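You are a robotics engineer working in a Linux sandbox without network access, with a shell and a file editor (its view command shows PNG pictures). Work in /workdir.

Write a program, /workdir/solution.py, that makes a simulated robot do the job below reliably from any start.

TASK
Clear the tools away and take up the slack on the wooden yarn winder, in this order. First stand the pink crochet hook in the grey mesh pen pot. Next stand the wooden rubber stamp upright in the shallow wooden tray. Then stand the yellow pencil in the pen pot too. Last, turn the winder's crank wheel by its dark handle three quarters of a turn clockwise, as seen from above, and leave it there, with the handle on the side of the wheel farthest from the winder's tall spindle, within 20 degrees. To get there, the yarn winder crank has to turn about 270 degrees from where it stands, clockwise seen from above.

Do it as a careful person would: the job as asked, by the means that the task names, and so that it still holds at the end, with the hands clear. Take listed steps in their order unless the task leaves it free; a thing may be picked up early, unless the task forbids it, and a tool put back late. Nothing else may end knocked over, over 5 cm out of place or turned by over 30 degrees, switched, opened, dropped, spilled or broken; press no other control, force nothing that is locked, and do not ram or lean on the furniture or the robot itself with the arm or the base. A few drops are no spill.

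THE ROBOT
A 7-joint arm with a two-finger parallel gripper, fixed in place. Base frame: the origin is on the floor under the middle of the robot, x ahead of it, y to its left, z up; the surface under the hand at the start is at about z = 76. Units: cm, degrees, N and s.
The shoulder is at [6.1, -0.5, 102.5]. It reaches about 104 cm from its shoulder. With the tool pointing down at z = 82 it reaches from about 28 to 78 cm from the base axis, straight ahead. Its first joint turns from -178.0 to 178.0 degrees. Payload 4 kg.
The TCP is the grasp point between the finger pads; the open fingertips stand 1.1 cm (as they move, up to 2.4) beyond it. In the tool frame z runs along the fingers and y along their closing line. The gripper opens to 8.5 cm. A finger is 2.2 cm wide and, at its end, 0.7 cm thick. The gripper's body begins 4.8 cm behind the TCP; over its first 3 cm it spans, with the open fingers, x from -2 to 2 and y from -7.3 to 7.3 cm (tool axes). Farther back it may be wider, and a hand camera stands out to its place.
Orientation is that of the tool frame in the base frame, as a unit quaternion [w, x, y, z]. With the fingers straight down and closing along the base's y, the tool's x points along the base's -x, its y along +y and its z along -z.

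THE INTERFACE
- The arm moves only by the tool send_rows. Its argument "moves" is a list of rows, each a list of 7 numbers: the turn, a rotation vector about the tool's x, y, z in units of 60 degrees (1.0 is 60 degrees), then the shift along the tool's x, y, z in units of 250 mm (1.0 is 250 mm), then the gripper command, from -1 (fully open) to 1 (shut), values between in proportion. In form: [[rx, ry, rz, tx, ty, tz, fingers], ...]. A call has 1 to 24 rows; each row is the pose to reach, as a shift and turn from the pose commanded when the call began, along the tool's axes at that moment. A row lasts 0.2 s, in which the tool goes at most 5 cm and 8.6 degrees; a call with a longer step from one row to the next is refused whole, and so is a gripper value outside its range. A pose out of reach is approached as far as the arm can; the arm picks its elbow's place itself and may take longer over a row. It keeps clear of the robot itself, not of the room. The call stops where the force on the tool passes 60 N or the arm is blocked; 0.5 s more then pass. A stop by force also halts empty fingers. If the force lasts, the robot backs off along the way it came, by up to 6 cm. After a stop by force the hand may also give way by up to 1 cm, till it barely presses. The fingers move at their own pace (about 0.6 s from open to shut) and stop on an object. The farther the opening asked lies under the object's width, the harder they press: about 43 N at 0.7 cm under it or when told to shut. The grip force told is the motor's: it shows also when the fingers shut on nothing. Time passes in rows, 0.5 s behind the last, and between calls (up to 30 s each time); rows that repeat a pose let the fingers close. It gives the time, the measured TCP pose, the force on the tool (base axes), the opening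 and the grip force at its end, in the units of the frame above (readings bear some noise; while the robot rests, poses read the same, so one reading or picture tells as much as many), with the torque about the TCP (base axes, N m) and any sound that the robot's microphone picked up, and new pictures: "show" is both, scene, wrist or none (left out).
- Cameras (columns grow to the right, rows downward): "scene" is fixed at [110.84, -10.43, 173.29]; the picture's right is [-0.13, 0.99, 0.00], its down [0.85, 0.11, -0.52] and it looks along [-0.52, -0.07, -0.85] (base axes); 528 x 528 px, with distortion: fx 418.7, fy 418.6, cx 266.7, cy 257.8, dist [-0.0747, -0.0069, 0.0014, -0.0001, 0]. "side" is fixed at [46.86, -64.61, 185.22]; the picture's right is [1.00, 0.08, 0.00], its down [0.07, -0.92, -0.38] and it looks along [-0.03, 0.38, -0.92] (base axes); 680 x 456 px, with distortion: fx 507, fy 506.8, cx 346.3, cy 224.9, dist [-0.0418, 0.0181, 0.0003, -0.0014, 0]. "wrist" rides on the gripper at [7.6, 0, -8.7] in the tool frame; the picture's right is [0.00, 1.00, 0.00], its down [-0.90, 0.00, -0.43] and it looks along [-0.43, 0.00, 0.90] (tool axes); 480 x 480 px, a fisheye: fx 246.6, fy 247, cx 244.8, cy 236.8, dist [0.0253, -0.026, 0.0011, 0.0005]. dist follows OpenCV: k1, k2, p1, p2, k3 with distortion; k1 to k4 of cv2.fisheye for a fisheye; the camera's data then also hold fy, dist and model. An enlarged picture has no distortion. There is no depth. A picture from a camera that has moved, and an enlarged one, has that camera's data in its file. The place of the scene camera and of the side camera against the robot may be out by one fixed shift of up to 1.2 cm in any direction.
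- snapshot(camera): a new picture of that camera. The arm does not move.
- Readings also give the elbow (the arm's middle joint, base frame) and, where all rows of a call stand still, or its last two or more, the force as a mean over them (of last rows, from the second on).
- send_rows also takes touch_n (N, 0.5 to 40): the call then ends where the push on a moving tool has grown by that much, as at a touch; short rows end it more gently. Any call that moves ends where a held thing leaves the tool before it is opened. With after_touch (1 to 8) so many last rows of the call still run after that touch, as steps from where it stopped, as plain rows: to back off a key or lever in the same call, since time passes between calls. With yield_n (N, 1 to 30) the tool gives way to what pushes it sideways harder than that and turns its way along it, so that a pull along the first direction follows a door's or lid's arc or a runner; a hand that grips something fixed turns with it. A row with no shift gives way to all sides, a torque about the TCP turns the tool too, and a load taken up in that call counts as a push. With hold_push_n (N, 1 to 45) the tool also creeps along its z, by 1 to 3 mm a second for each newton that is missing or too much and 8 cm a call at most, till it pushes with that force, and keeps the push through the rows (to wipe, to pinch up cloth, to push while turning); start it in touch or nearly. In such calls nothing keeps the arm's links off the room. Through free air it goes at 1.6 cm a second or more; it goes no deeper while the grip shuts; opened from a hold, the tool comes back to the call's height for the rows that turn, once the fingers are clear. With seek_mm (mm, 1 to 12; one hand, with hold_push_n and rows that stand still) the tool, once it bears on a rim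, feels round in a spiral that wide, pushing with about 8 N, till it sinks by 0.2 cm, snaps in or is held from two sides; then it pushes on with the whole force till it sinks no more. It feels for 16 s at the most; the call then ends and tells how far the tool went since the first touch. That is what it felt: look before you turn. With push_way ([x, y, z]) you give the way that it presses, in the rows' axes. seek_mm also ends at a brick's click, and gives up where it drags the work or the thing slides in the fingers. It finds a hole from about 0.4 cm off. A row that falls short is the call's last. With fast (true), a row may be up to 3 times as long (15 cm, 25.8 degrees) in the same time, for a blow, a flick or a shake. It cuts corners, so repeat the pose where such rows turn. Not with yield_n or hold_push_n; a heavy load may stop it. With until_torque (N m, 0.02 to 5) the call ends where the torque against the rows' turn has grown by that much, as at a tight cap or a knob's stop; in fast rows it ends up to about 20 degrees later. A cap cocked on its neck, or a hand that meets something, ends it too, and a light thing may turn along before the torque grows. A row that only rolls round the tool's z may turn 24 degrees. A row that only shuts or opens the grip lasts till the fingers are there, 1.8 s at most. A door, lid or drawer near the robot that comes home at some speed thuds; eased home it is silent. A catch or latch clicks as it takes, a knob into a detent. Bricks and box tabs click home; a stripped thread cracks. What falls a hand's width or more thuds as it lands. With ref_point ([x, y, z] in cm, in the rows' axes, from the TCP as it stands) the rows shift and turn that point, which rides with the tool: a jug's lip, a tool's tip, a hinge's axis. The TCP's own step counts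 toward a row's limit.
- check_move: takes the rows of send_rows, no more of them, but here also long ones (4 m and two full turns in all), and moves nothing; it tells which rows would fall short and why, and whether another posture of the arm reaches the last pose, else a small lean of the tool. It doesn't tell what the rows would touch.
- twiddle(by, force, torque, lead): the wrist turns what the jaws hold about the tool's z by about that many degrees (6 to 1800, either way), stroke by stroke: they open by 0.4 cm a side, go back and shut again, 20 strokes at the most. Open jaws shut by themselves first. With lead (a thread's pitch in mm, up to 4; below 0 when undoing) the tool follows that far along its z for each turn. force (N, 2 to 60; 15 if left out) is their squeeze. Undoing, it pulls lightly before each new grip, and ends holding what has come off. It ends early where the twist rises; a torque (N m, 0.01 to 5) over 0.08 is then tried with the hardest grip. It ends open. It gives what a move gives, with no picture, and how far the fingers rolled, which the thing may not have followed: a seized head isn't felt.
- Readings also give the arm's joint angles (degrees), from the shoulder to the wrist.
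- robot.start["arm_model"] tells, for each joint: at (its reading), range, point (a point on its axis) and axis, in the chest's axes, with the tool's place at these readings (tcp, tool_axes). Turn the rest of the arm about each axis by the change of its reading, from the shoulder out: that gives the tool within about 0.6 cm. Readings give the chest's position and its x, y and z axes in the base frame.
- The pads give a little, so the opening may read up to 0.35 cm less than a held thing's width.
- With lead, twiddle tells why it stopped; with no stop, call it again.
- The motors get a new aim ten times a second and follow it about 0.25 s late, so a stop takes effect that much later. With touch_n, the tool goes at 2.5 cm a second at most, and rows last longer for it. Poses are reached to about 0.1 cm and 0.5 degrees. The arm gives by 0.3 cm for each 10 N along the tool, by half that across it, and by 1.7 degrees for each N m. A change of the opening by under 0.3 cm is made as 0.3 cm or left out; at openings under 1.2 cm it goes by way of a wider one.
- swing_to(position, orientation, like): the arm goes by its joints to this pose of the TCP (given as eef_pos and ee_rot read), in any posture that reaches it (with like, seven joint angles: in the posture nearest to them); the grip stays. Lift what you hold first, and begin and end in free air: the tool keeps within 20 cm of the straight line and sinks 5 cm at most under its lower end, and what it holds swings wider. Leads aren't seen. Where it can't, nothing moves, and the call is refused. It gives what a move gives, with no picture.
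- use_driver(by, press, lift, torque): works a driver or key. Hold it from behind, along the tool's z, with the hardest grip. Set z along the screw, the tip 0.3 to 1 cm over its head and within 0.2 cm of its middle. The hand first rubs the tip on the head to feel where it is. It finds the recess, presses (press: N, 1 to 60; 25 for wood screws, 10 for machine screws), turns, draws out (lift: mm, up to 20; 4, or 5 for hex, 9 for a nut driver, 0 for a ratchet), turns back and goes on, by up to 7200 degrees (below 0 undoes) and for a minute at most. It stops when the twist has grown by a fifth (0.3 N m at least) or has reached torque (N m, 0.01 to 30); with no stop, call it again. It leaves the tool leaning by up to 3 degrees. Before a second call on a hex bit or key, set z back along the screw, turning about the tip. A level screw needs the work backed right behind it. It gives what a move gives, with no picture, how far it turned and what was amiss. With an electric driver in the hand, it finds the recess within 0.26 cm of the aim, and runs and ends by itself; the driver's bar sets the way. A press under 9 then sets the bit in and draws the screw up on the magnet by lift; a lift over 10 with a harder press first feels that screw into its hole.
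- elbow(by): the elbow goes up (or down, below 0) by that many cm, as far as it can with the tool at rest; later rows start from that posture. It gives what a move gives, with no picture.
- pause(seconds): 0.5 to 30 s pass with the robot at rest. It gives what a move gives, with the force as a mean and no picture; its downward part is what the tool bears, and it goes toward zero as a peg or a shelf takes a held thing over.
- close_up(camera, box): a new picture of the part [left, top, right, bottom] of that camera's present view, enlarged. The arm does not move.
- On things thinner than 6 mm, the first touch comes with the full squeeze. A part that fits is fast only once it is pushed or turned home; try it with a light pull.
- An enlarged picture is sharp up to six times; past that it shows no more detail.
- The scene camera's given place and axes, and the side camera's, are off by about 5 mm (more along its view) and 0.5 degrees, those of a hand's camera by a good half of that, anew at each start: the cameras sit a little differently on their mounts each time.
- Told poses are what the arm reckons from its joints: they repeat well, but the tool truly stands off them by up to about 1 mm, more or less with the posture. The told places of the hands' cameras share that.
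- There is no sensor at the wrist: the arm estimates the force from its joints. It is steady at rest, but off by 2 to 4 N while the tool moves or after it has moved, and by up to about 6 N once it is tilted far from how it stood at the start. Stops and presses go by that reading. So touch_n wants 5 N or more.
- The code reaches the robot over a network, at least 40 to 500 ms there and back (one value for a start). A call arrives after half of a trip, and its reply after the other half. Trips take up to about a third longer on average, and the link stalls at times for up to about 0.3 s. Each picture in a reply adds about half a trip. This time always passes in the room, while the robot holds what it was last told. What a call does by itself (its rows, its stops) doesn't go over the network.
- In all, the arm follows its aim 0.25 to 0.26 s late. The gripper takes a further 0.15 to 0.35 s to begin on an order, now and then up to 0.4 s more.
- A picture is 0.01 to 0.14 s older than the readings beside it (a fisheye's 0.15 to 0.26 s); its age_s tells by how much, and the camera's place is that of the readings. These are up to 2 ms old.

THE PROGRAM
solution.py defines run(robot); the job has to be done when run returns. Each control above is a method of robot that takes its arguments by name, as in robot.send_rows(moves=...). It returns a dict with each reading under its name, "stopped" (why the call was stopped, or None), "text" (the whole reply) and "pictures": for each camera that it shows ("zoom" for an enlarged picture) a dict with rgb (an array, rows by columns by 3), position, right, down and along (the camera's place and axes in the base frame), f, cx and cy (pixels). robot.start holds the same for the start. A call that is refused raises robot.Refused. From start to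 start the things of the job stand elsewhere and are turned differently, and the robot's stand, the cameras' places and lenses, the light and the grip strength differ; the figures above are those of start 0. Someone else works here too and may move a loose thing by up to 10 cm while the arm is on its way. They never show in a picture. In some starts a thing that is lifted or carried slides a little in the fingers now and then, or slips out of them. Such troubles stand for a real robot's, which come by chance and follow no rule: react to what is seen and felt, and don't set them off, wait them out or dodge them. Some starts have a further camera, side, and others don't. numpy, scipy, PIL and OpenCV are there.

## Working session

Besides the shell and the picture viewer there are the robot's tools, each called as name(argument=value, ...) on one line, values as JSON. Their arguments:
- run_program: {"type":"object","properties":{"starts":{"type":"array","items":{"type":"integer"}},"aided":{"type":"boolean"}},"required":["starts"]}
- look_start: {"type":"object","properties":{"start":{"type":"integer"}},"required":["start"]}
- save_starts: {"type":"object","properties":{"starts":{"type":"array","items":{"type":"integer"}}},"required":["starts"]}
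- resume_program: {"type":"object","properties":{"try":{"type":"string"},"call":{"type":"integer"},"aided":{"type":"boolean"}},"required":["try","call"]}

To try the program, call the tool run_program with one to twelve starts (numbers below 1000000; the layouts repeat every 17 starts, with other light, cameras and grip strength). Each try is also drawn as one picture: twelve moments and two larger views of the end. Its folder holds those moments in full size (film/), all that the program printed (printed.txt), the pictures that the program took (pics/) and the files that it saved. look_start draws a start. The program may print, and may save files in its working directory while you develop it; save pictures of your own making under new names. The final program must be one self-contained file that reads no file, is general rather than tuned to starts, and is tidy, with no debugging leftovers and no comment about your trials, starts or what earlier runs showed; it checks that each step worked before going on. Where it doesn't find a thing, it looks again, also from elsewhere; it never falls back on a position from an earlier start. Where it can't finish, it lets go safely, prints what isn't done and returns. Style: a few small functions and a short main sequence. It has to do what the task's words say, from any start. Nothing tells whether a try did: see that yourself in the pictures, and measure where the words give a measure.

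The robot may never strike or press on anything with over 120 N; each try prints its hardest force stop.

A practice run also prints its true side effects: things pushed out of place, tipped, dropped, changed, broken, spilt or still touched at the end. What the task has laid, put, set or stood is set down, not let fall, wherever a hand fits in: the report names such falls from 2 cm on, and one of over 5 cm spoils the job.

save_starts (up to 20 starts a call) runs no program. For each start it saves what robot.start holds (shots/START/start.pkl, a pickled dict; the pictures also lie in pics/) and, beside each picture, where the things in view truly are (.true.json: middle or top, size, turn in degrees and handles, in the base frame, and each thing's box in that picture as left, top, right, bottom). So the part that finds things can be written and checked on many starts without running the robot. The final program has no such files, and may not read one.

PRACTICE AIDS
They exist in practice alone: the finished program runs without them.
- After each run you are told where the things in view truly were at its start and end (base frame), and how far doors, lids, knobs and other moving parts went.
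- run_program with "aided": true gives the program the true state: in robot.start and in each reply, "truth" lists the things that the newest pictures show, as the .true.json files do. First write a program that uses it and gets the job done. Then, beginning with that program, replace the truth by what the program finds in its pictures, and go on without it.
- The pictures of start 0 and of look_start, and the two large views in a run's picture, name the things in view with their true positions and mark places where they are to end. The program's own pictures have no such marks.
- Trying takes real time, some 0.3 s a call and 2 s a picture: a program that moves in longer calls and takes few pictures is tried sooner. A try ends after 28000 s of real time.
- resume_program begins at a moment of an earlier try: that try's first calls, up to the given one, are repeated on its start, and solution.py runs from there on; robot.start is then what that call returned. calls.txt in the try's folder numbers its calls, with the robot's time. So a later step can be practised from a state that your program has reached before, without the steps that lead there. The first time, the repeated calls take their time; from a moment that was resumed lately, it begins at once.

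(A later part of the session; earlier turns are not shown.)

```bash
cd /workdir && ls && cat dev/debug.py && cat dev/build.sh && wc -l dev/*.py
```

```text
dev
dev_v1
dev_v2
dev_v4
dev_v5
dev_v6
pics
runs
shots
solution.py
solution_v5.py
solution_v6.py
start0


# ---- development logging
_run = run
def run(robot):
    import time, json
    log = open('log.txt', 'w')
    if 'arm_model' not in robot.start:
        robot.start.update(robot.pause(seconds=0.5))
        robot.start.update(arm_model={'at': [-42.6, 29.75, -77.74, 83.94, 29.04, 89.22, 146.12], 'range': [[-175.0, 175.0], [-126.0, 126.0], [-175.0, 175.0], [2.0, 145.0], [-175.0, 175.0], [-117.0, 117.0], [-175.0, 175.0]], 'point': [[6.0, 0.0, -12.84], [5.64, -0.4, 0.0], [12.89, -7.93, 18.27], [20.27, -14.53, 36.84], [37.29, -2.48, 36.88], [46.08, 3.42, 36.74], [46.08, 3.43, 19.99]], 'axis': [[0.0, 0.0, 1.0], [0.6768, 0.7361, 0.0], [-0.3653, 0.3359, -0.8682], [-0.4808, 0.7305, 0.4849], [-0.8312, -0.5558, 0.0131], [-0.5558, 0.8313, -0.0006], [-0.0007, 0.0002, 1.0]], 'slides': [False, False, False, False, False, False, False], 'tcp': [46.09, 3.43, 5.79], 'tool_axes': [[-1.0, 0.0019, -0.0008], [0.0019, 1.0, -0.0002], [0.0007, -0.0002, -1.0]]}, pictures={c: robot.snapshot(camera=c)['pictures'][c] for c in ('scene', 'side', 'wrist')})
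    state = {'last': {}, 'n': 0, 'bench': None}
    rng = np.random.default_rng(int(robot.start['pictures']['wrist']['rgb'].sum()) + abs(FORCE))
    budget = {n: [int(rng.integers(1, m))] for n, m in (('crochet hook', 28), ('rubber stamp', 24), ('pencil', 28))}
    def say(*a):
        print(*a, file=log, flush=True)
    np.set_printoptions(precision=2, suppress=True, linewidth=200)
    blind = FORCE < 0 and rng.integers(2) == 0
    if FORCE < 0:
        robot.start['pictures'].pop('side', None); say('      note no side, blind', blind)
        if blind: robot.start['pictures']['scene']['rgb'] = robot.start['pictures']['scene']['rgb'] * 0
    class Spy:
        start, Refused = robot.start, robot.Refused
        def __getattr__(self, name):
            def call(**k):
                state['n'] += 1
                b = state['bench']; drop = False
                if FORCE > 0 and name == 'send_rows' and b and b.load:
                    left = budget[b.load.thing.name]
                    if left and left[0] < len(k['moves']):
                        i = left.pop(0); rows = [list(m) for m in k['moves'][:i + 3]]
                        rows += [rows[-1]] * (i + 3 - len(rows))
                        g = max(-1, 1 - 2 * (b.arm.now['grip_width'] + 2) / FULL_OPENING)
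                        rows = [m[:6] + [g if j >= i else m[6]] for j, m in enumerate(rows)][:24]
                        say('      note FORCED DROP of', b.load.thing.name, 'at row', i)
                        robot.send_rows(moves=rows); robot.pause(seconds=1); k = dict(moves=[[0] * 6 + [1]] * 2); drop = True
                    elif left: left[0] -= len(k['moves'])
                try:
                    r = getattr(robot, name)(**k)
                    if blind and k.get('camera') == 'scene': r['pictures']['scene']['rgb'] = r['pictures']['scene']['rgb'] * 0
                    if drop: r['stopped'] = 'forced drop'
                except robot.Refused as e:
                    say(state['n'], name, 'REFUSED', e); raise
                if name in ('send_rows', 'swing_to'):
                    say(state['n'], name[:5], r['t'], r['eef_pos'], 'F', r['ft_force'], 'w', r['grip_width'], r['gripper_force'], 'q', [round(x) for x in r['joint angles']], (r['stopped'] or '')[:160], r.get('sound', '') or '')
                    extra = [l for l in r['text'].split('\n') if l.split(':')[0] not in ('t','eef_pos','ee_rot','ft_force','mean force','torque','grip_width','gripper_force','joint angles','elbow','chest position','chest axes') and not l.startswith(('joints allow','stopped'))]
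                    if extra: say('      TEXT', extra)
                elif name != 'pause':
                    say(state['n'], name, k.get('camera'))
                for t in r.get('truth') or []:
                    key = t['name'] + ('_top' if 'top' in t else '')
                    c = np.array(t.get('centre', t.get('top')))
                    old = state['last'].get(key); b = state['bench']
                    state['last'][key] = t
                    if b and b.load and b.load.thing.name == key:
                        P = shift(*r['eef_pos']) if 'eef_pos' in r else None
                        if P is None: P = b.arm.pose
                        else: P[:3, :3] = Rotation.from_quat(r['ee_rot'], scalar_first=True).as_matrix()
                        say('      inhand', key, P[:3, :3].T @ (c - P[:3, 3]) - b.load.held[:3, 3], t['tilt'], t['foot_top_z'])
                    elif old and key in ('crochet hook', 'pencil', 'rubber stamp', 'pot_top', 'wooden tray_top') and np.abs(np.array(old.get('centre', old.get('top'))) - c).max() > .25:
                        say('      MOVED', key, old.get('centre', old.get('top')), '->', c, t.get('yaw'), t.get('tilt'))
                    elif old and key == 'yarn winder crank' and old['now'] != t['now']:
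                        say('      crank', t['now'])
                if r.get('pictures') and r.get('truth'):
                    json.dump(list(state['last'].values()), open(f"truth_{state['n']:03d}.json", 'w'))
                return r
            return call
    for t in robot.start.get('truth') or []:
        state['last'][t['name'] + ('_top' if 'top' in t else '')] = t
    def spy(owner, name, show):
        old = getattr(owner, name) if owner else globals()[name]
        def new(*a, **k):
            t0 = time.process_time(); r = old(*a, **k); s = show(r, *a, **k)
            if s: say('    ', name, s, f'({time.process_time()-t0:.1f}s)')
            return r
        setattr(owner, name, new) if owner else globals().__setitem__(name, new)
    def err(thing, pose):
        key = {'pen pot': 'pot_top', 'tray': 'wooden tray_top', 'yarn winder': 'yarn winder crank'}.get(thing.name, thing.name)
        t = state['last'].get(key)
        return '[0 0]' if not t else pose[:2, 3] - np.array(t.get('pivot', t.get('centre', t.get('top'))))[:2]
    def show_search(r, picture, thing, *a, **k):
        if r[1] is None: return thing.name + ' none'
        return f"{thing.name} {r[0]:.2f} {r[1][:3,3]} yaw {azimuth(r[1][:3,0]):.0f} up {r[1][2,2]:.1f} err {err(thing, r[1])}"
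    def hp(P): return f"{P[:3,3]} head {wrap(azimuth(P[:3,1])+90-azimuth(P[:3,3])):.0f} lean {np.degrees(np.arcsin(P[2,0])):.0f} roll {np.degrees(np.arcsin(P[2,1])):.0f}"
    def show_track(r, b, thing):
        score, seen = state['refined']
        return f"{thing.name} {score:.2f} moved {np.linalg.norm(r[:3, 3]):.1f} err {err(thing, seen)}"
    if not globals().get('_spied'):
        globals()['_spied'] = True
        spy(None, 'search', show_search)
        spy(View, 'refine', lambda r, *a: state.update(refined=r))
        spy(None, 'find_handle', lambda r, *a: f'{r[0]:.2f} {r[1]:.1f}')
        spy(None, 'find_standing', lambda r, p, s, *a: f'{s.name} {len(p)} {r[0]:.2f} {r[1][:3,3]} err {err(s, r[1])}')
        spy(Bench, 'let_go', lambda r, b, *a: state.update(bench=b))
        spy(None, 'find_droop', lambda r, *a: f'{r}')
        spy(None, 'find_tumbled', lambda r, *a: f'{r[0]:.2f} {r[1][:3,3]} yaw {azimuth(r[1][:3,0]):.0f} z {r[1][:3,2]} err {err(STAMP, r[1])}')
        spy(Bench, 'track', show_track)
        spy(Bench, 'plan', lambda r, *a: 'NO PLAN' if not r else f'{hp(r[0].pose)} w {r[0].width} cost {r[0].cost:.2f} q {r[1].round()} -> {hp(r[2].pose)} cost {r[2].cost:.2f} q {r[3].round()}')
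        spy(Bench, 'drag', lambda r, *a: 'dragged')
        spy(Bench, 'release', lambda r, b: 'set_down')
        spy(Bench, 'lower', lambda r, b: f'{r:.2f}')
    _print = print
    globals()['print'] = lambda *a, **k: (_print(*a, **k), 'file' in k or _print('     note', *a, f"({state['refined'][0]:.2f})" if 'where it was' in str(a) else '', file=log, flush=True))
    try:
        _run(Spy())
    finally:
        del globals()['print']
#!/bin/bash
cd /workdir; cat dev/base.py dev/see.py dev/job.py > dev/final.py
if [ "$1" = final ]; then cp dev/final.py solution.py; else (cat dev/final.py; echo "FORCE = ${1:-0}"; cat dev/debug.py) > solution.py; fi
python3 -c "import solution"
   200 dev/base.py
    36 dev/cam.py
    28 dev/colstat.py
    22 dev/data.py
   106 dev/debug.py
    61 dev/exp1.py
    12 dev/featview.py
   991 dev/final.py
   508 dev/job.py
     1 dev/lib.py
    30 dev/m_arm.py
    10 dev/mont.py
    11 dev/pk.py
     3 dev/res.py
    12 dev/runpics.py
   283 dev/see.py
    28 dev/summ.py
    13 dev/t1.py
    15 dev/t2.py
    28 dev/t_case.py
    29 dev/t_drop.py
    21 dev/t_edge.py
    36 dev/t_held.py
    30 dev/t_land.py
    12 dev/t_one.py
    55 dev/t_plan.py
    22 dev/t_pot.py
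    29 dev/t_pot2.py
    16 dev/t_pot3.py
    15 dev/t_scores.py
    20 dev/t_see.py
    18 dev/t_stampfalse.py
    10 dev/t_tum.py
    17 dev/t_why.py
    15 dev/t_why2.py
    14 dev/truth.py
  2757 total
```

```bash
cd /workdir && cat dev/job.py
```

```text
# ---------------------------------------------------------------- grasps and goals

Option = collections.namedtuple("Option", "cost pose opening width", defaults=[None])
Load = collections.namedtuple("Load", "thing held opening home joints picture")


def stick_grasps(stick, pose):
    """Leaning grasps near either end, with the fingers' lowest corner on the table."""
    ends = [pose @ turn("Z", flip) @ shift(2.6 - stick.radius) for flip in (0, 180)]
    return [Option(cost, hand_pose((*end[:2, 3], TABLE), azimuth(end[:3, 0]), lean, at=(-1.1, 0, 2.4)), 3.0, 0.75)
            for end in ends for lean, cost in ((25, 0), (15, 0.3), (35, 0.2))]


def pot_goals(stick, pot):
    """The stick slanting in the pot, with its foot on the floor."""
    floor = shift(*pot[:3, 3]) @ shift(z=0.5)
    return [(cost + 0.1 * abs(aside), floor @ turn("Z", yaw) @ shift(slant / 12, aside) @ turn("Y", 90 - slant)
             @ shift(-stick.radius) @ turn("Z", flip))
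            for yaw, flip, aside in itertools.product(range(0, 360, 10), (0, 180), (0, 1.2, -1.2))
            for slant, cost in ((20, 0), (10, 0.3))]


def pinches(cost, hand, width, room, rest):
    """A deep and a shallow grasp of what lies at the origin of `hand`, unless the table or `rest` is in the way."""
    side = width / 2 + room + 0.75
    tips = apply(hand, box((-1.1, 1.1), (-side, side), (2.4, 2.4), 20))
    deepest = max((TABLE + 0.15 - tips[:, 2].min()) / -hand[2, 2], 0.9)
    x, y, z = apply(np.linalg.inv(hand), rest).T
    for back, extra in ((deepest, max(deepest - 1.5, 0)), (deepest + 0.7, 1)):
        swept = (np.abs(x) < 1.3) & (np.abs(y) > width / 2 - 0.2) & (np.abs(y) < side + 0.75) & (z + back < 2.7)
        if back < 1.95 and not swept.any():
            yield Option(cost + extra, hand @ shift(z=-back), width + 2 * room, width)


def stamp_grasps(stamp, pose):
    """Grasps of the stamp by its ball and, if it doesn't stand, by its block."""
    points, heights, ball = apply(pose, stamp.points), stamp.points[:, 2], apply(pose, (0, 0, BALL))
    leans, rolls, room = (range(0, 61, 15), (0,), 1.1) if upright(pose) else (range(-60, 61, 15), (0, 15, -15), 0.8)
    for heading, lean, roll in itertools.product(range(0, 360, 10), leans, rolls):
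        hand = hand_pose(ball, heading, lean, roll)
        yield from pinches(abs(lean) / 200 + abs(roll) / 50, hand, 2.8, room, points[heights < 0.8])
    holds = [(0.5, turn("Z", 90), 6.0)]
    for end in (2.2, -2.2, 2.6, -2.6):
        holds += [(abs(end) - 1.7, shift(end), 2.8), (abs(end) - 1.7, shift(end) @ turn("X", 90), 2.1)]
    for (cost, hold, width), angle, roll, flip in itertools.product(holds, range(0, 360, 15), (0, 15, -15), (0, 180)):
        hand = pose @ shift(z=-2.75) @ hold @ turn("YXZ", angle, roll, flip)
        if not upright(pose) and hand[2, 2] < -0.45:
            yield from pinches(cost + abs(roll) / 10, hand, width, 0.85 + abs(roll) / 60, points[heights > -1.5])


def tray_goals(tray):
    """The stamp upright on the tray's floor."""
    return [(np.hypot(x / 7, y / 2.5) / 4, tray @ shift(x, y, 4.1) @ turn("Z", yaw))
            for x in (0, -3.5, 3.5, -7, 7) for y in (0, -2.5, 2.5) for yaw in range(0, 360, 15)]


def presses(thing, pose):
    """The shut fingers with their lowest corner on top of the thing."""
    points = apply(pose, thing.points)
    top = points[points[:, 2] > points[:, 2].max() - 0.3].mean(axis=0)
    return [Option(abs(lean) / 100, hand_pose(top, heading, lean, at=(-1.1 * np.sign(lean), 0, 2.4)), 0)
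            for heading in range(0, 360, 15) for lean in range(-45, 61, 15)]


# ---------------------------------------------------------------- working at the table

class Bench:
    """The arm, what it holds, and where the things were last seen."""

    def __init__(self, robot):
        self.robot, self.arm = robot, Arm(robot)
        self.places, self.missed = {}, []
        self.load = self.picture = self.dropped = None
        self.cameras = [camera for camera in ("scene", "side") if camera in robot.start["pictures"]]

    # looking

    def survey(self):
        """Notes where the fixed cameras show the things, then looks closely at the winder, which stands in the way."""
        for thing in (WINDER, TRAY, POT, GIFT, HOOK, PENCIL, STAMP):
            self.note([self.robot.start["pictures"][camera] for camera in self.cameras], thing)
        with contextlib.suppress(Trouble, self.robot.Refused):
            self.locate(WINDER)
            if GIFT not in self.places:
                self.note([self.picture], GIFT, self.middle(WINDER), 25)

    def snap(self):
        """Lets the arm come to rest and takes a wrist picture, with the gripper blacked out."""
        self.arm.now = self.robot.pause(seconds=0.5)
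        picture = self.robot.snapshot(camera="wrist")["pictures"]["wrist"]
        parts = [project(picture, apply(self.arm.pose, part)).T for part in gripper_parts(self.arm.now["grip_width"])]
        self.picture = {**picture, "rgb": picture["rgb"] * (draw(parts, picture["rgb"].shape[:2]) == 0)[..., None]}

    def covers(self, picture, thing):
        """The wooden things that could be taken for the stamp."""
        wooden = (WINDER,) if picture is self.picture else (WINDER, TRAY)
        return [(cover, self.places[cover]) for cover in wooden if cover in self.places and thing is STAMP]

    def note(self, pictures, thing, centre=(20, 0), reach=90):
        """Notes the thing's place from the picture that shows it best; tells the match's score, or 0 without one."""
        score, pose = max((find(picture, thing, centre, reach, self.covers(picture, thing)) for picture in pictures),
                          key=lambda match: match[0])
        if score < FAINT:
            return 0
        self.places[thing] = pose
        return score

    def middle(self, thing):
        return apply(self.places[thing], thing.points).mean(axis=0)

    def track(self, thing):
        """Looks at the thing again from where the hand is; tells by what small shift its place had to be mended."""
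        self.snap()
        pose = self.places[thing]
        view = View(self.picture, thing, pose[:2, 3], 25 + thing.radius, self.covers(self.picture, thing))
        score, seen = view.refine(pose)
        if score < 0.25 or np.linalg.norm((seen - pose)[:3, 3]) > 2.5:
            raise Trouble(f"the {thing.name} is not where it was")
        self.places[thing] = seen
        return shift(*(seen - pose)[:3, 3])

    def look_at(self, spot):
        """Brings the wrist camera over the spot and takes a picture; tells whether it could."""
        options = [Option(abs(lean - 10) / 100 + abs(yaw) / 200,
                          hand_pose((*spot[:2], TABLE), azimuth(spot) + yaw, lean, at=(1.5, 0, 27)), self.arm.opening)
                   for yaw in (0, 30, -30) for lean in (0, 10, 20, 30, 40, 50)]
        for _, option, joints in self.rank(options):
            with contextlib.suppress(Trouble):
                self.travel(option.pose, joints)
            if np.abs(joints - self.arm.now["joint angles"]).max() > 20:
                self.arm.swing(option.pose, joints)
            self.snap()
            return True
        return False

    def look_twice(self, spot):
        """The last picture, and a new one of the spot from farther to the side and nearer the robot."""
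        first = self.picture
        self.look_at(apply(turn("Z", -10), spot) * [0.9, 0.9, 1])
        return [first, self.picture]

    def hints(self, thing):
        """Spots to look for the thing: where it was last, where the fixed cameras show it, then all over the table."""
        if thing in self.places:
            yield self.middle(thing)
        for camera in self.cameras:
            if self.note([self.robot.snapshot(camera=camera)["pictures"][camera]], thing):
                yield self.middle(thing)
        centre = np.mean([pose[:3, 3] for pose in self.places.values()] or [self.arm.pose[:3, 3]], axis=0)
        for radius, yaw in itertools.product((50, 78), (0, -20, -40, 20, 40)):
            yield apply(turn("Z", azimuth(centre) + yaw), (radius, 0, TABLE))

    def look_for(self, thing, spot):
        """Looks for the thing around the spot, and again from right above it; tells the match's score, or 0."""
        for reach in (18, 8):
            score = self.look_at(spot) and self.note([self.picture], thing, spot, reach)
            if not score or np.hypot(*(self.middle(thing) - spot)[:2]) < 6:
                return score
            spot = self.middle(thing)
        return 0

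    def locate(self, thing):
        """Finds the thing and ends with a close look at it. A doubtful match counts only if there is no better one."""
        doubtful = {}
        for spot in self.hints(thing):
            score = self.look_for(thing, spot)
            if score >= thing.sure:
                return
            if score:
                doubtful[score] = self.middle(thing)
        if not doubtful or not self.look_for(thing, doubtful[max(doubtful)]):
            raise Trouble(f"the {thing.name} was not found")

    # planning

    def obstacles(self, but=None):
        """Points on the things that have been seen."""
        return np.vstack([np.zeros((1, 3))] + [apply(pose, thing.points) for thing, pose in self.places.items()
                                               if thing is not but])

    def open_spots(self, thing):
        """Spots of bare table between the things, each with a cost, the best first."""
        others, spots = cKDTree(self.obstacles(thing)), []
        pictures = [self.picture] + [self.robot.start["pictures"][camera] for camera in self.cameras]
        for three in itertools.combinations_with_replacement(map(self.middle, self.places), 3):
            spot = np.append(np.mean(three, axis=0)[:2], TABLE + 2.7)
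            xs, ys = spot[:2, None] + np.arange(-7, 7, 0.4)
            clutter = min(colours(picture, xs, ys)["clutter"].mean() for picture in pictures)
            nearness = max(10 - others.query(spot)[0], 0)
            spots.append((4 * clutter + nearness / 3 + abs(np.hypot(*spot[:2]) - 62) / 30, spot))
        return sorted(spots, key=lambda spot: spot[0])[:12]

    def aside_goals(self, stamp):
        """The lying stamp moved to where a leaning grasp of its ball has room to stand it up."""
        pose = self.places[stamp]
        lying = turn("Z", 180 - azimuth(pose[:3, 2])) @ shift(*-apply(pose, (0, 0, BALL))[:2]) @ pose
        grasps = [Option(cost, hand_pose(spot, azimuth(spot) + yaw, 45), 4.4)
                  for cost, spot in self.open_spots(stamp) for yaw in range(-90, 91, 30)]
        return [(3 + cost, shift(*grasp.pose[:2, 3]) @ turn("Z", azimuth(grasp.pose[:3, 2])) @ lying)
                for cost, grasp, _ in itertools.islice(self.rank(grasps, stamp), 30)]

    def slide_goals(self, thing):
        """The thing slid a short way over free table, best away from other things and toward an open spot."""
        pose, others, spot = self.places[thing], cKDTree(self.obstacles(thing)), self.open_spots(thing)[0][1]
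        for slide in [apply(way, (length, 0, 0)) for way in turned(np.eye(4), 15) for length in (3, 6)]:
            gaps = [others.query(apply(pose, thing.points) + part * slide)[0].min() for part in np.linspace(0, 1, 7)]
            if min(gaps[1:]) > min(gaps[0], 0.6):
                gain = np.linalg.norm(spot - pose[:3, 3]) - np.linalg.norm(spot - pose[:3, 3] - slide)
                yield 1.5 - gain / 4 + max(4 - gaps[-1], 0) / 2, shift(*slide) @ pose

    def weigh(self, thing, grasps):
        """The grasps, made dearer where they set a fingertip down on clutter or are like one that missed."""
        xs, ys = self.places[thing][:2, 3:] + np.arange(-12, 12, 0.2)
        clutter = RegularGridInterpolator((xs, ys), colours(self.picture, xs, ys)["clutter"].T)
        for grasp in grasps:
            tip = box((-1.1, 1.1), (grasp.opening / 2, grasp.opening / 2 + 0.75), (2.4, 2.4))
            tips = apply(grasp.pose, np.vstack([tip, tip * [1, -1, 1]]))
            again = sum(np.abs((grasp.pose - pose)[:3] * [4, 4, 4, 1]).max() < 1.5 for pose in self.missed)
            yield grasp._replace(cost=grasp.cost + again + clutter(tips[:, :2]).mean() * (tips[0, 2] < TABLE + 2))

    def rank(self, options, but=None, held=None):
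        """The hand poses that are in reach and clear of things from above, cheapest first: (cost, option, joints)."""
        if not options:
            return
        heights = (LIFT, 8, 5, 2.5, 1, 0) if but else (0,)
        paths = np.array([[shift(z=height) @ option.pose for height in heights] for option in options])
        joints, strain = self.arm.ease(paths)
        obstacles = cKDTree(self.obstacles(but))
        queue = sorted((option.cost + strain[index], False, index) for index, option in enumerate(options))
        while queue and queue[0][0] < 10:
            cost, checked, index = heapq.heappop(queue)
            if checked:
                yield cost, options[index], joints[index]
                continue
            hand = hand_points(options[index].opening)
            if apply(paths[index, -1], hand)[:, 2].min() > TABLE - 0.1:
                cost += crowding(obstacles, hand, paths[index])
                if held is not None:
                    cost += crowding(obstacles, apply(held, but.points), paths[index], 0.3)
                heapq.heappush(queue, (cost, True, index))

    def plan(self, thing, grasps, goals):
        """The best way to move the thing, if there is one: (grasp, its joints, hand at the goal, its joints)."""
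        best, tried = (np.inf, None), set()
        for cost, grasp, joints in self.rank(list(self.weigh(thing, grasps)), thing):
            held = np.linalg.inv(grasp.pose) @ self.places[thing]
            kind = tuple(np.round(4 * held[:3, 2]))
            if cost > best[0]:
                break
            if kind in tried:
                continue
            tried.add(kind)
            hands = [(extra, goal @ np.linalg.inv(held)) for extra, goal in goals if cost + extra < best[0]]
            ends = [Option(extra + max(hand[2, 2] + 0.5, 0), hand, grasp.opening)
                    for extra, hand in hands if hand[2, 2] < -0.25]
            for extra, end, end_joints in itertools.islice(self.rank(ends, thing, held), 1):
                best = min(best, (cost + extra, (grasp, joints, end, end_joints)), key=lambda plan: plan[0])
        return best[1]

    def routes(self, goal, joints):
        """Low ways to the goal, or to just above it, that are clear of things even if the load turns in the fingers."""
        points, at, margin = hand_points(self.arm.opening), np.zeros(3), 4
        if self.load:
            thing, held = self.load.thing, self.load.held
            angles = np.linspace(-1, 1, 7) * (90 if thing is STAMP and not upright(self.load.home) else 12)
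            points = np.vstack([points] + [apply(droop(angle) @ held, thing.points[::3]) for angle in angles])
            at, margin = held[:3, 3], 1.5
        ground, obstacles = np.full((400, 400), TABLE + 1.8), self.obstacles()
        np.maximum.at(ground, tuple(np.int32(obstacles[:, :2].T + 200)), obstacles[:, 2])
        ground = maximum_filter(ground, 5)
        first, last = bearings(self.arm.pose, at, self.arm.now["joint angles"][6]), bearings(goal, at, joints[6])
        part = np.linspace(0, 1, 31)
        for bulge, (begin, end) in itertools.product((0, 7, -7, 14), ((0.4, 0.8), (0.1, 0.7), (0, 1))):
            tilt = ramp(part, begin, end)
            way = first + np.c_[part, part, part, ramp(part, 0, end), tilt, tilt, tilt] * (last - first)
            way[:, 1] += bulge * np.sin(np.pi * part)
            poses = [from_bearings(at, *step) for step in way]
            x, y, z = np.stack([apply(pose, points).T for pose in poses], axis=1)
            lifts = maximum_filter((ground[np.int32(x + 200), np.int32(y + 200)] + margin - z).max(axis=1).clip(0), 3)
            yield ((way[:, 2] + lifts).mean() / 5 + abs(bulge) / 25,
                   [shift(z=lift) @ pose for lift, pose in zip(lifts, poses)])

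    # moving

    def check(self, stopped):
        """Raises Trouble if the load is gone or the move was stopped."""
        if self.load and self.arm.now["grip_width"] < 0.2:
            self.dropped = self.load.thing
            self.places[self.dropped], self.load = shift(*(self.arm.pose @ self.load.held)[:2, 3], TABLE), None
            raise Trouble(f"the {self.dropped.name} slipped out")
        if stopped:
            raise Trouble(stopped)

    def travel(self, goal, joints):
        """Goes to the goal, or to just above it, by the easiest route."""
        costs, routes = zip(*self.routes(goal, joints))
        self.check(self.arm.move(*routes[np.argmin(costs + self.arm.ease(np.array(routes))[1])]))

    def reach(self, thing, grasp, joints, past):
        """Looks once more from above the grasp and feels its way down, to at most `past` cm beyond it."""
        self.arm.grip(grasp.opening)
        self.travel(shift(z=LIFT) @ grasp.pose, joints)
        pose = self.track(thing) @ grasp.pose
        self.check(self.arm.move(shift(z=4) @ pose, pace=2.5))
        touched = self.arm.move(shift(z=-past) @ pose, pace=0.5, touch_n=6)
        if self.arm.pose[2, 3] > pose[2, 3] + 2:
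            raise Trouble(f"the fingers met something beside the {thing.name}")
        return touched

    def drag(self, thing):
        """Slides a thing that can't be taken where it lies toward the open, under the fingertips."""
        plan = self.plan(thing, presses(thing, self.places[thing]), list(self.slide_goals(thing)))
        if not plan:
            raise Trouble(f"there is no safe way to move the {thing.name}")
        press, joints, end, _ = plan
        self.missed.append(press.pose)
        self.reach(thing, press, joints, 1.0)
        self.arm.move(shift(*(end.pose - press.pose)[:3, 3]) @ self.arm.pose, pace=0.5, touch_n=15)
        self.arm.move(shift(z=LIFT) @ self.arm.pose, pace=2)

    def pick(self, thing, grasp, joints):
        """Takes the thing, and sees by the fingers' width that they hold it."""
        if self.reach(thing, grasp, joints, 0 if thing is STAMP else 0.8):
            self.arm.move(shift(z=0.1) @ self.arm.pose)
        if abs(self.arm.grip(0) - grasp.width) > 0.4:
            raise Trouble(f"the fingers did not close on the {thing.name}")
        if thing is not STAMP:
            self.track(thing)
        home = self.places.pop(thing)
        self.load = Load(thing, np.linalg.inv(self.arm.pose) @ home, grasp.opening, home, joints, self.picture)

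    def sense_droop(self):
        """Notes how far the held stick has turned in the fingers, by the last picture and the one from its pick-up."""
        stick, held, _, home, _, first = self.load
        hand, last = home @ np.linalg.inv(held), {**first, "rgb": self.picture["rgb"]}
        return droop(find_droop(last, stick, hand, held) - find_droop(first, stick, hand, held)) @ held

    def thread(self, goal):
        """Leads the foot of the held stick in through the pot's mouth, and sees that it is in."""
        hover = shift(z=11.2) @ self.track(POT) @ goal
        held = self.sense_droop()
        self.check(self.arm.move(hover @ np.linalg.inv(held)))
        self.check(self.arm.move(shift(z=-4) @ self.arm.pose, pace=0.5, touch_n=8))
        self.track(POT)
        held = self.sense_droop()
        foot = min(apply(self.arm.pose @ held, self.load.thing.points), key=lambda point: point[2])
        if np.hypot(*(foot - self.places[POT][:3, 3])[:2]) > 3.9:
            raise Trouble(f"the {self.load.thing.name} missed the pen pot")
        self.load = self.load._replace(held=held)

    def lower(self):
        """Lowers the load till it touches; tells how far over the table its foot then is."""
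        def height():
            return apply(self.arm.pose @ self.load.held, self.load.thing.points)[:, 2].min() - TABLE

        for _ in range(2):
            if height() > 1.2:
                self.arm.move(shift(z=-height() - 0.3) @ self.arm.pose, pace=0.5, touch_n=5)
                self.check(None)
        return height()

    def release(self):
        """Opens the fingers and draws them away from the load."""
        load, self.load, self.dropped = self.load, None, None
        self.places[load.thing] = self.arm.pose @ load.held
        self.arm.grip(load.opening)
        back = shift(z=3) @ self.arm.pose @ shift(z=-3)
        self.check(self.arm.move(back, pace=1) or self.arm.move(shift(z=8) @ back))

    def transfer(self, thing, grasps, goals):
        """Takes the thing and sets it down at the best of the goals, or else drags it to where that may be done."""
        plan = self.plan(thing, grasps, goals)
        if not plan:
            self.drag(thing)
            return
        grasp, joints, end, end_joints = plan
        goal = end.pose @ np.linalg.inv(grasp.pose) @ self.places[thing]
        self.missed.append(grasp.pose)
        self.pick(thing, grasp, joints)
        self.travel(goal @ np.linalg.inv(self.load.held), end_joints)
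        if thing is not STAMP:
            self.thread(goal)
        if self.lower() > 2.2:
            raise Trouble(f"the {thing.name} met something on its way down")
        self.release()
        self.missed.pop()

    def let_go(self):
        """Puts back what the hand holds, opens the fingers and lifts them clear."""
        if self.load:
            with contextlib.suppress(Trouble):
                self.travel(self.load.home @ np.linalg.inv(self.load.held), self.load.joints)
        if self.load:
            self.lower()
            self.release()
        if self.arm.opening < 2:
            self.arm.grip(self.arm.now["grip_width"] + 2.5)
        if self.arm.pose[2, 3] < TABLE + LIFT:
            self.arm.move(shift(z=LIFT) @ self.arm.pose, pace=2)


def crowding(obstacles, points, poses, room=0.9):
    """A cost that rises steeply as the points come nearer than `room` to the obstacles at any of the poses."""
    gap = obstacles.query(np.vstack([apply(pose, points) for pose in poses]), distance_upper_bound=4)[0].min()
    return np.exp((room - gap) / 0.28)


# ---------------------------------------------------------------- the steps
# Each one looks first: it tells that its part of the job is done, or else works at it.

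def stands_in_pot(bench, stick):
    """Whether two looks from different sides show the stick standing in the pot."""
    pot = bench.places[POT]
    if find_standing([bench.picture], stick, pot)[0] < FAINT:
        return False
    score, pose = find_standing(bench.look_twice(pot[:3, 3]), stick, pot)
    if score > FAINT:
        bench.places[stick] = pose
    return score > FAINT


def stand_in_pot(bench, stick):
    """The stick is to stand in the pen pot."""
    bench.locate(POT)
    if stands_in_pot(bench, stick):
        return True
    bench.locate(stick)
    bench.transfer(stick, stick_grasps(stick, bench.places[stick]), pot_goals(stick, bench.places[POT]))
    return False


def stand_in_tray(bench, stamp):
    """The stamp is to stand upright in the tray."""
    bench.locate(TRAY)
    bench.locate(stamp)
    tray, pose = bench.places[TRAY], bench.places[stamp]
    goals, (x, y) = tray_goals(tray), (np.linalg.inv(tray) @ pose)[:2, 3]
    if not upright(pose) or bench.dropped is stamp:
        pose = bench.places[stamp] = find_tumbled(bench.look_twice(pose[:3, 3]), stamp, pose)[1]
        goals += bench.aside_goals(stamp)
    elif abs(x) < 10 and abs(y) < 5.5:
        return True
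    bench.transfer(stamp, stamp_grasps(stamp, pose), goals)
    return False


def crank_stroke(bench, start, sweep):
    """Takes the handle lightly and leads it `sweep` degrees clockwise round the wheel's axis."""
    arm, winder, obstacles = bench.arm, bench.places[WINDER], cKDTree(bench.obstacles())
    arc = [apply(winder @ turn("Z", angle), (CRANK, 0, 7.6)) for angle in np.linspace(start, start - sweep, 16)]
    choices = []
    for heading, lean in itertools.product(range(-60, 61, 20), (0, 10, 20, 30, 40)):
        way = [hand_pose(spot, azimuth(winder[:2, 3]) + heading, lean, at=(0, 0, 1)) for spot in arc]
        path = [shift(z=8) @ way[0], *way, shift(z=8) @ way[-1]]
        (joints,), (strain,) = arm.ease(np.array([path]))
        choices.append((strain + lean / 100 + crowding(obstacles, hand_points(4.5), path), joints, path))
    cost, joints, path = min(choices, key=lambda choice: choice[0])
    if cost > 8:
        raise Trouble("the crank is out of reach")
    arm.grip(4.5)
    bench.travel(path[0], joints)
    bench.check(arm.move(shift(z=4) @ path[1]) or arm.move(path[1], pace=0.5, touch_n=8))
    arm.grip(1.6)
    aside = shift(y=np.clip(np.dot(arm.now["ft_force"], arm.pose[:3, 1]) / 50, -0.5, 0.5))
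    bench.check(arm.move(*[pose @ aside for pose in path[1:-1]], pace=0.4))
    arm.grip(4.5)
    arm.move(shift(z=8) @ arm.pose, pace=2)


def turn_crank(bench, winder):
    """The handle is to stand opposite the spindle. It gets there clockwise, unless it has just gone past."""
    bench.locate(winder)
    score, angle = find_handle(bench.picture, bench.places[winder])
    if score < HANDLE.sure:
        raise Trouble("the crank's handle was not found")
    left = (angle - 180 + 45) % 360 - 45
    if abs(left) < 9:
        return True
    crank_stroke(bench, angle, left / np.ceil(abs(left) / 80) + np.sign(left) * CRANK_LAG)
    return False


def finish(bench, step, thing):
    """Works at a step till a look shows it done; tells whether that came about."""
    for _ in range(12):
        try:
            bench.let_go()
            if step(bench, thing):
                return True
        except (Trouble, bench.robot.Refused) as trouble:
            print(trouble)
    return False


def run(robot):
    bench = Bench(robot)
    bench.survey()
    steps = [("stand the crochet hook in the pen pot", stand_in_pot, HOOK),
             ("stand the stamp in the tray", stand_in_tray, STAMP),
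             ("stand the pencil in the pen pot", stand_in_pot, PENCIL),
             ("turn the crank", turn_crank, WINDER)]
    while steps and finish(bench, *steps[0][1:]):
        steps.pop(0)
    with contextlib.suppress(Trouble, robot.Refused):
        bench.let_go()
    print("Not done: " + "; ".join(step[0] for step in steps) if steps else "Done.")
```

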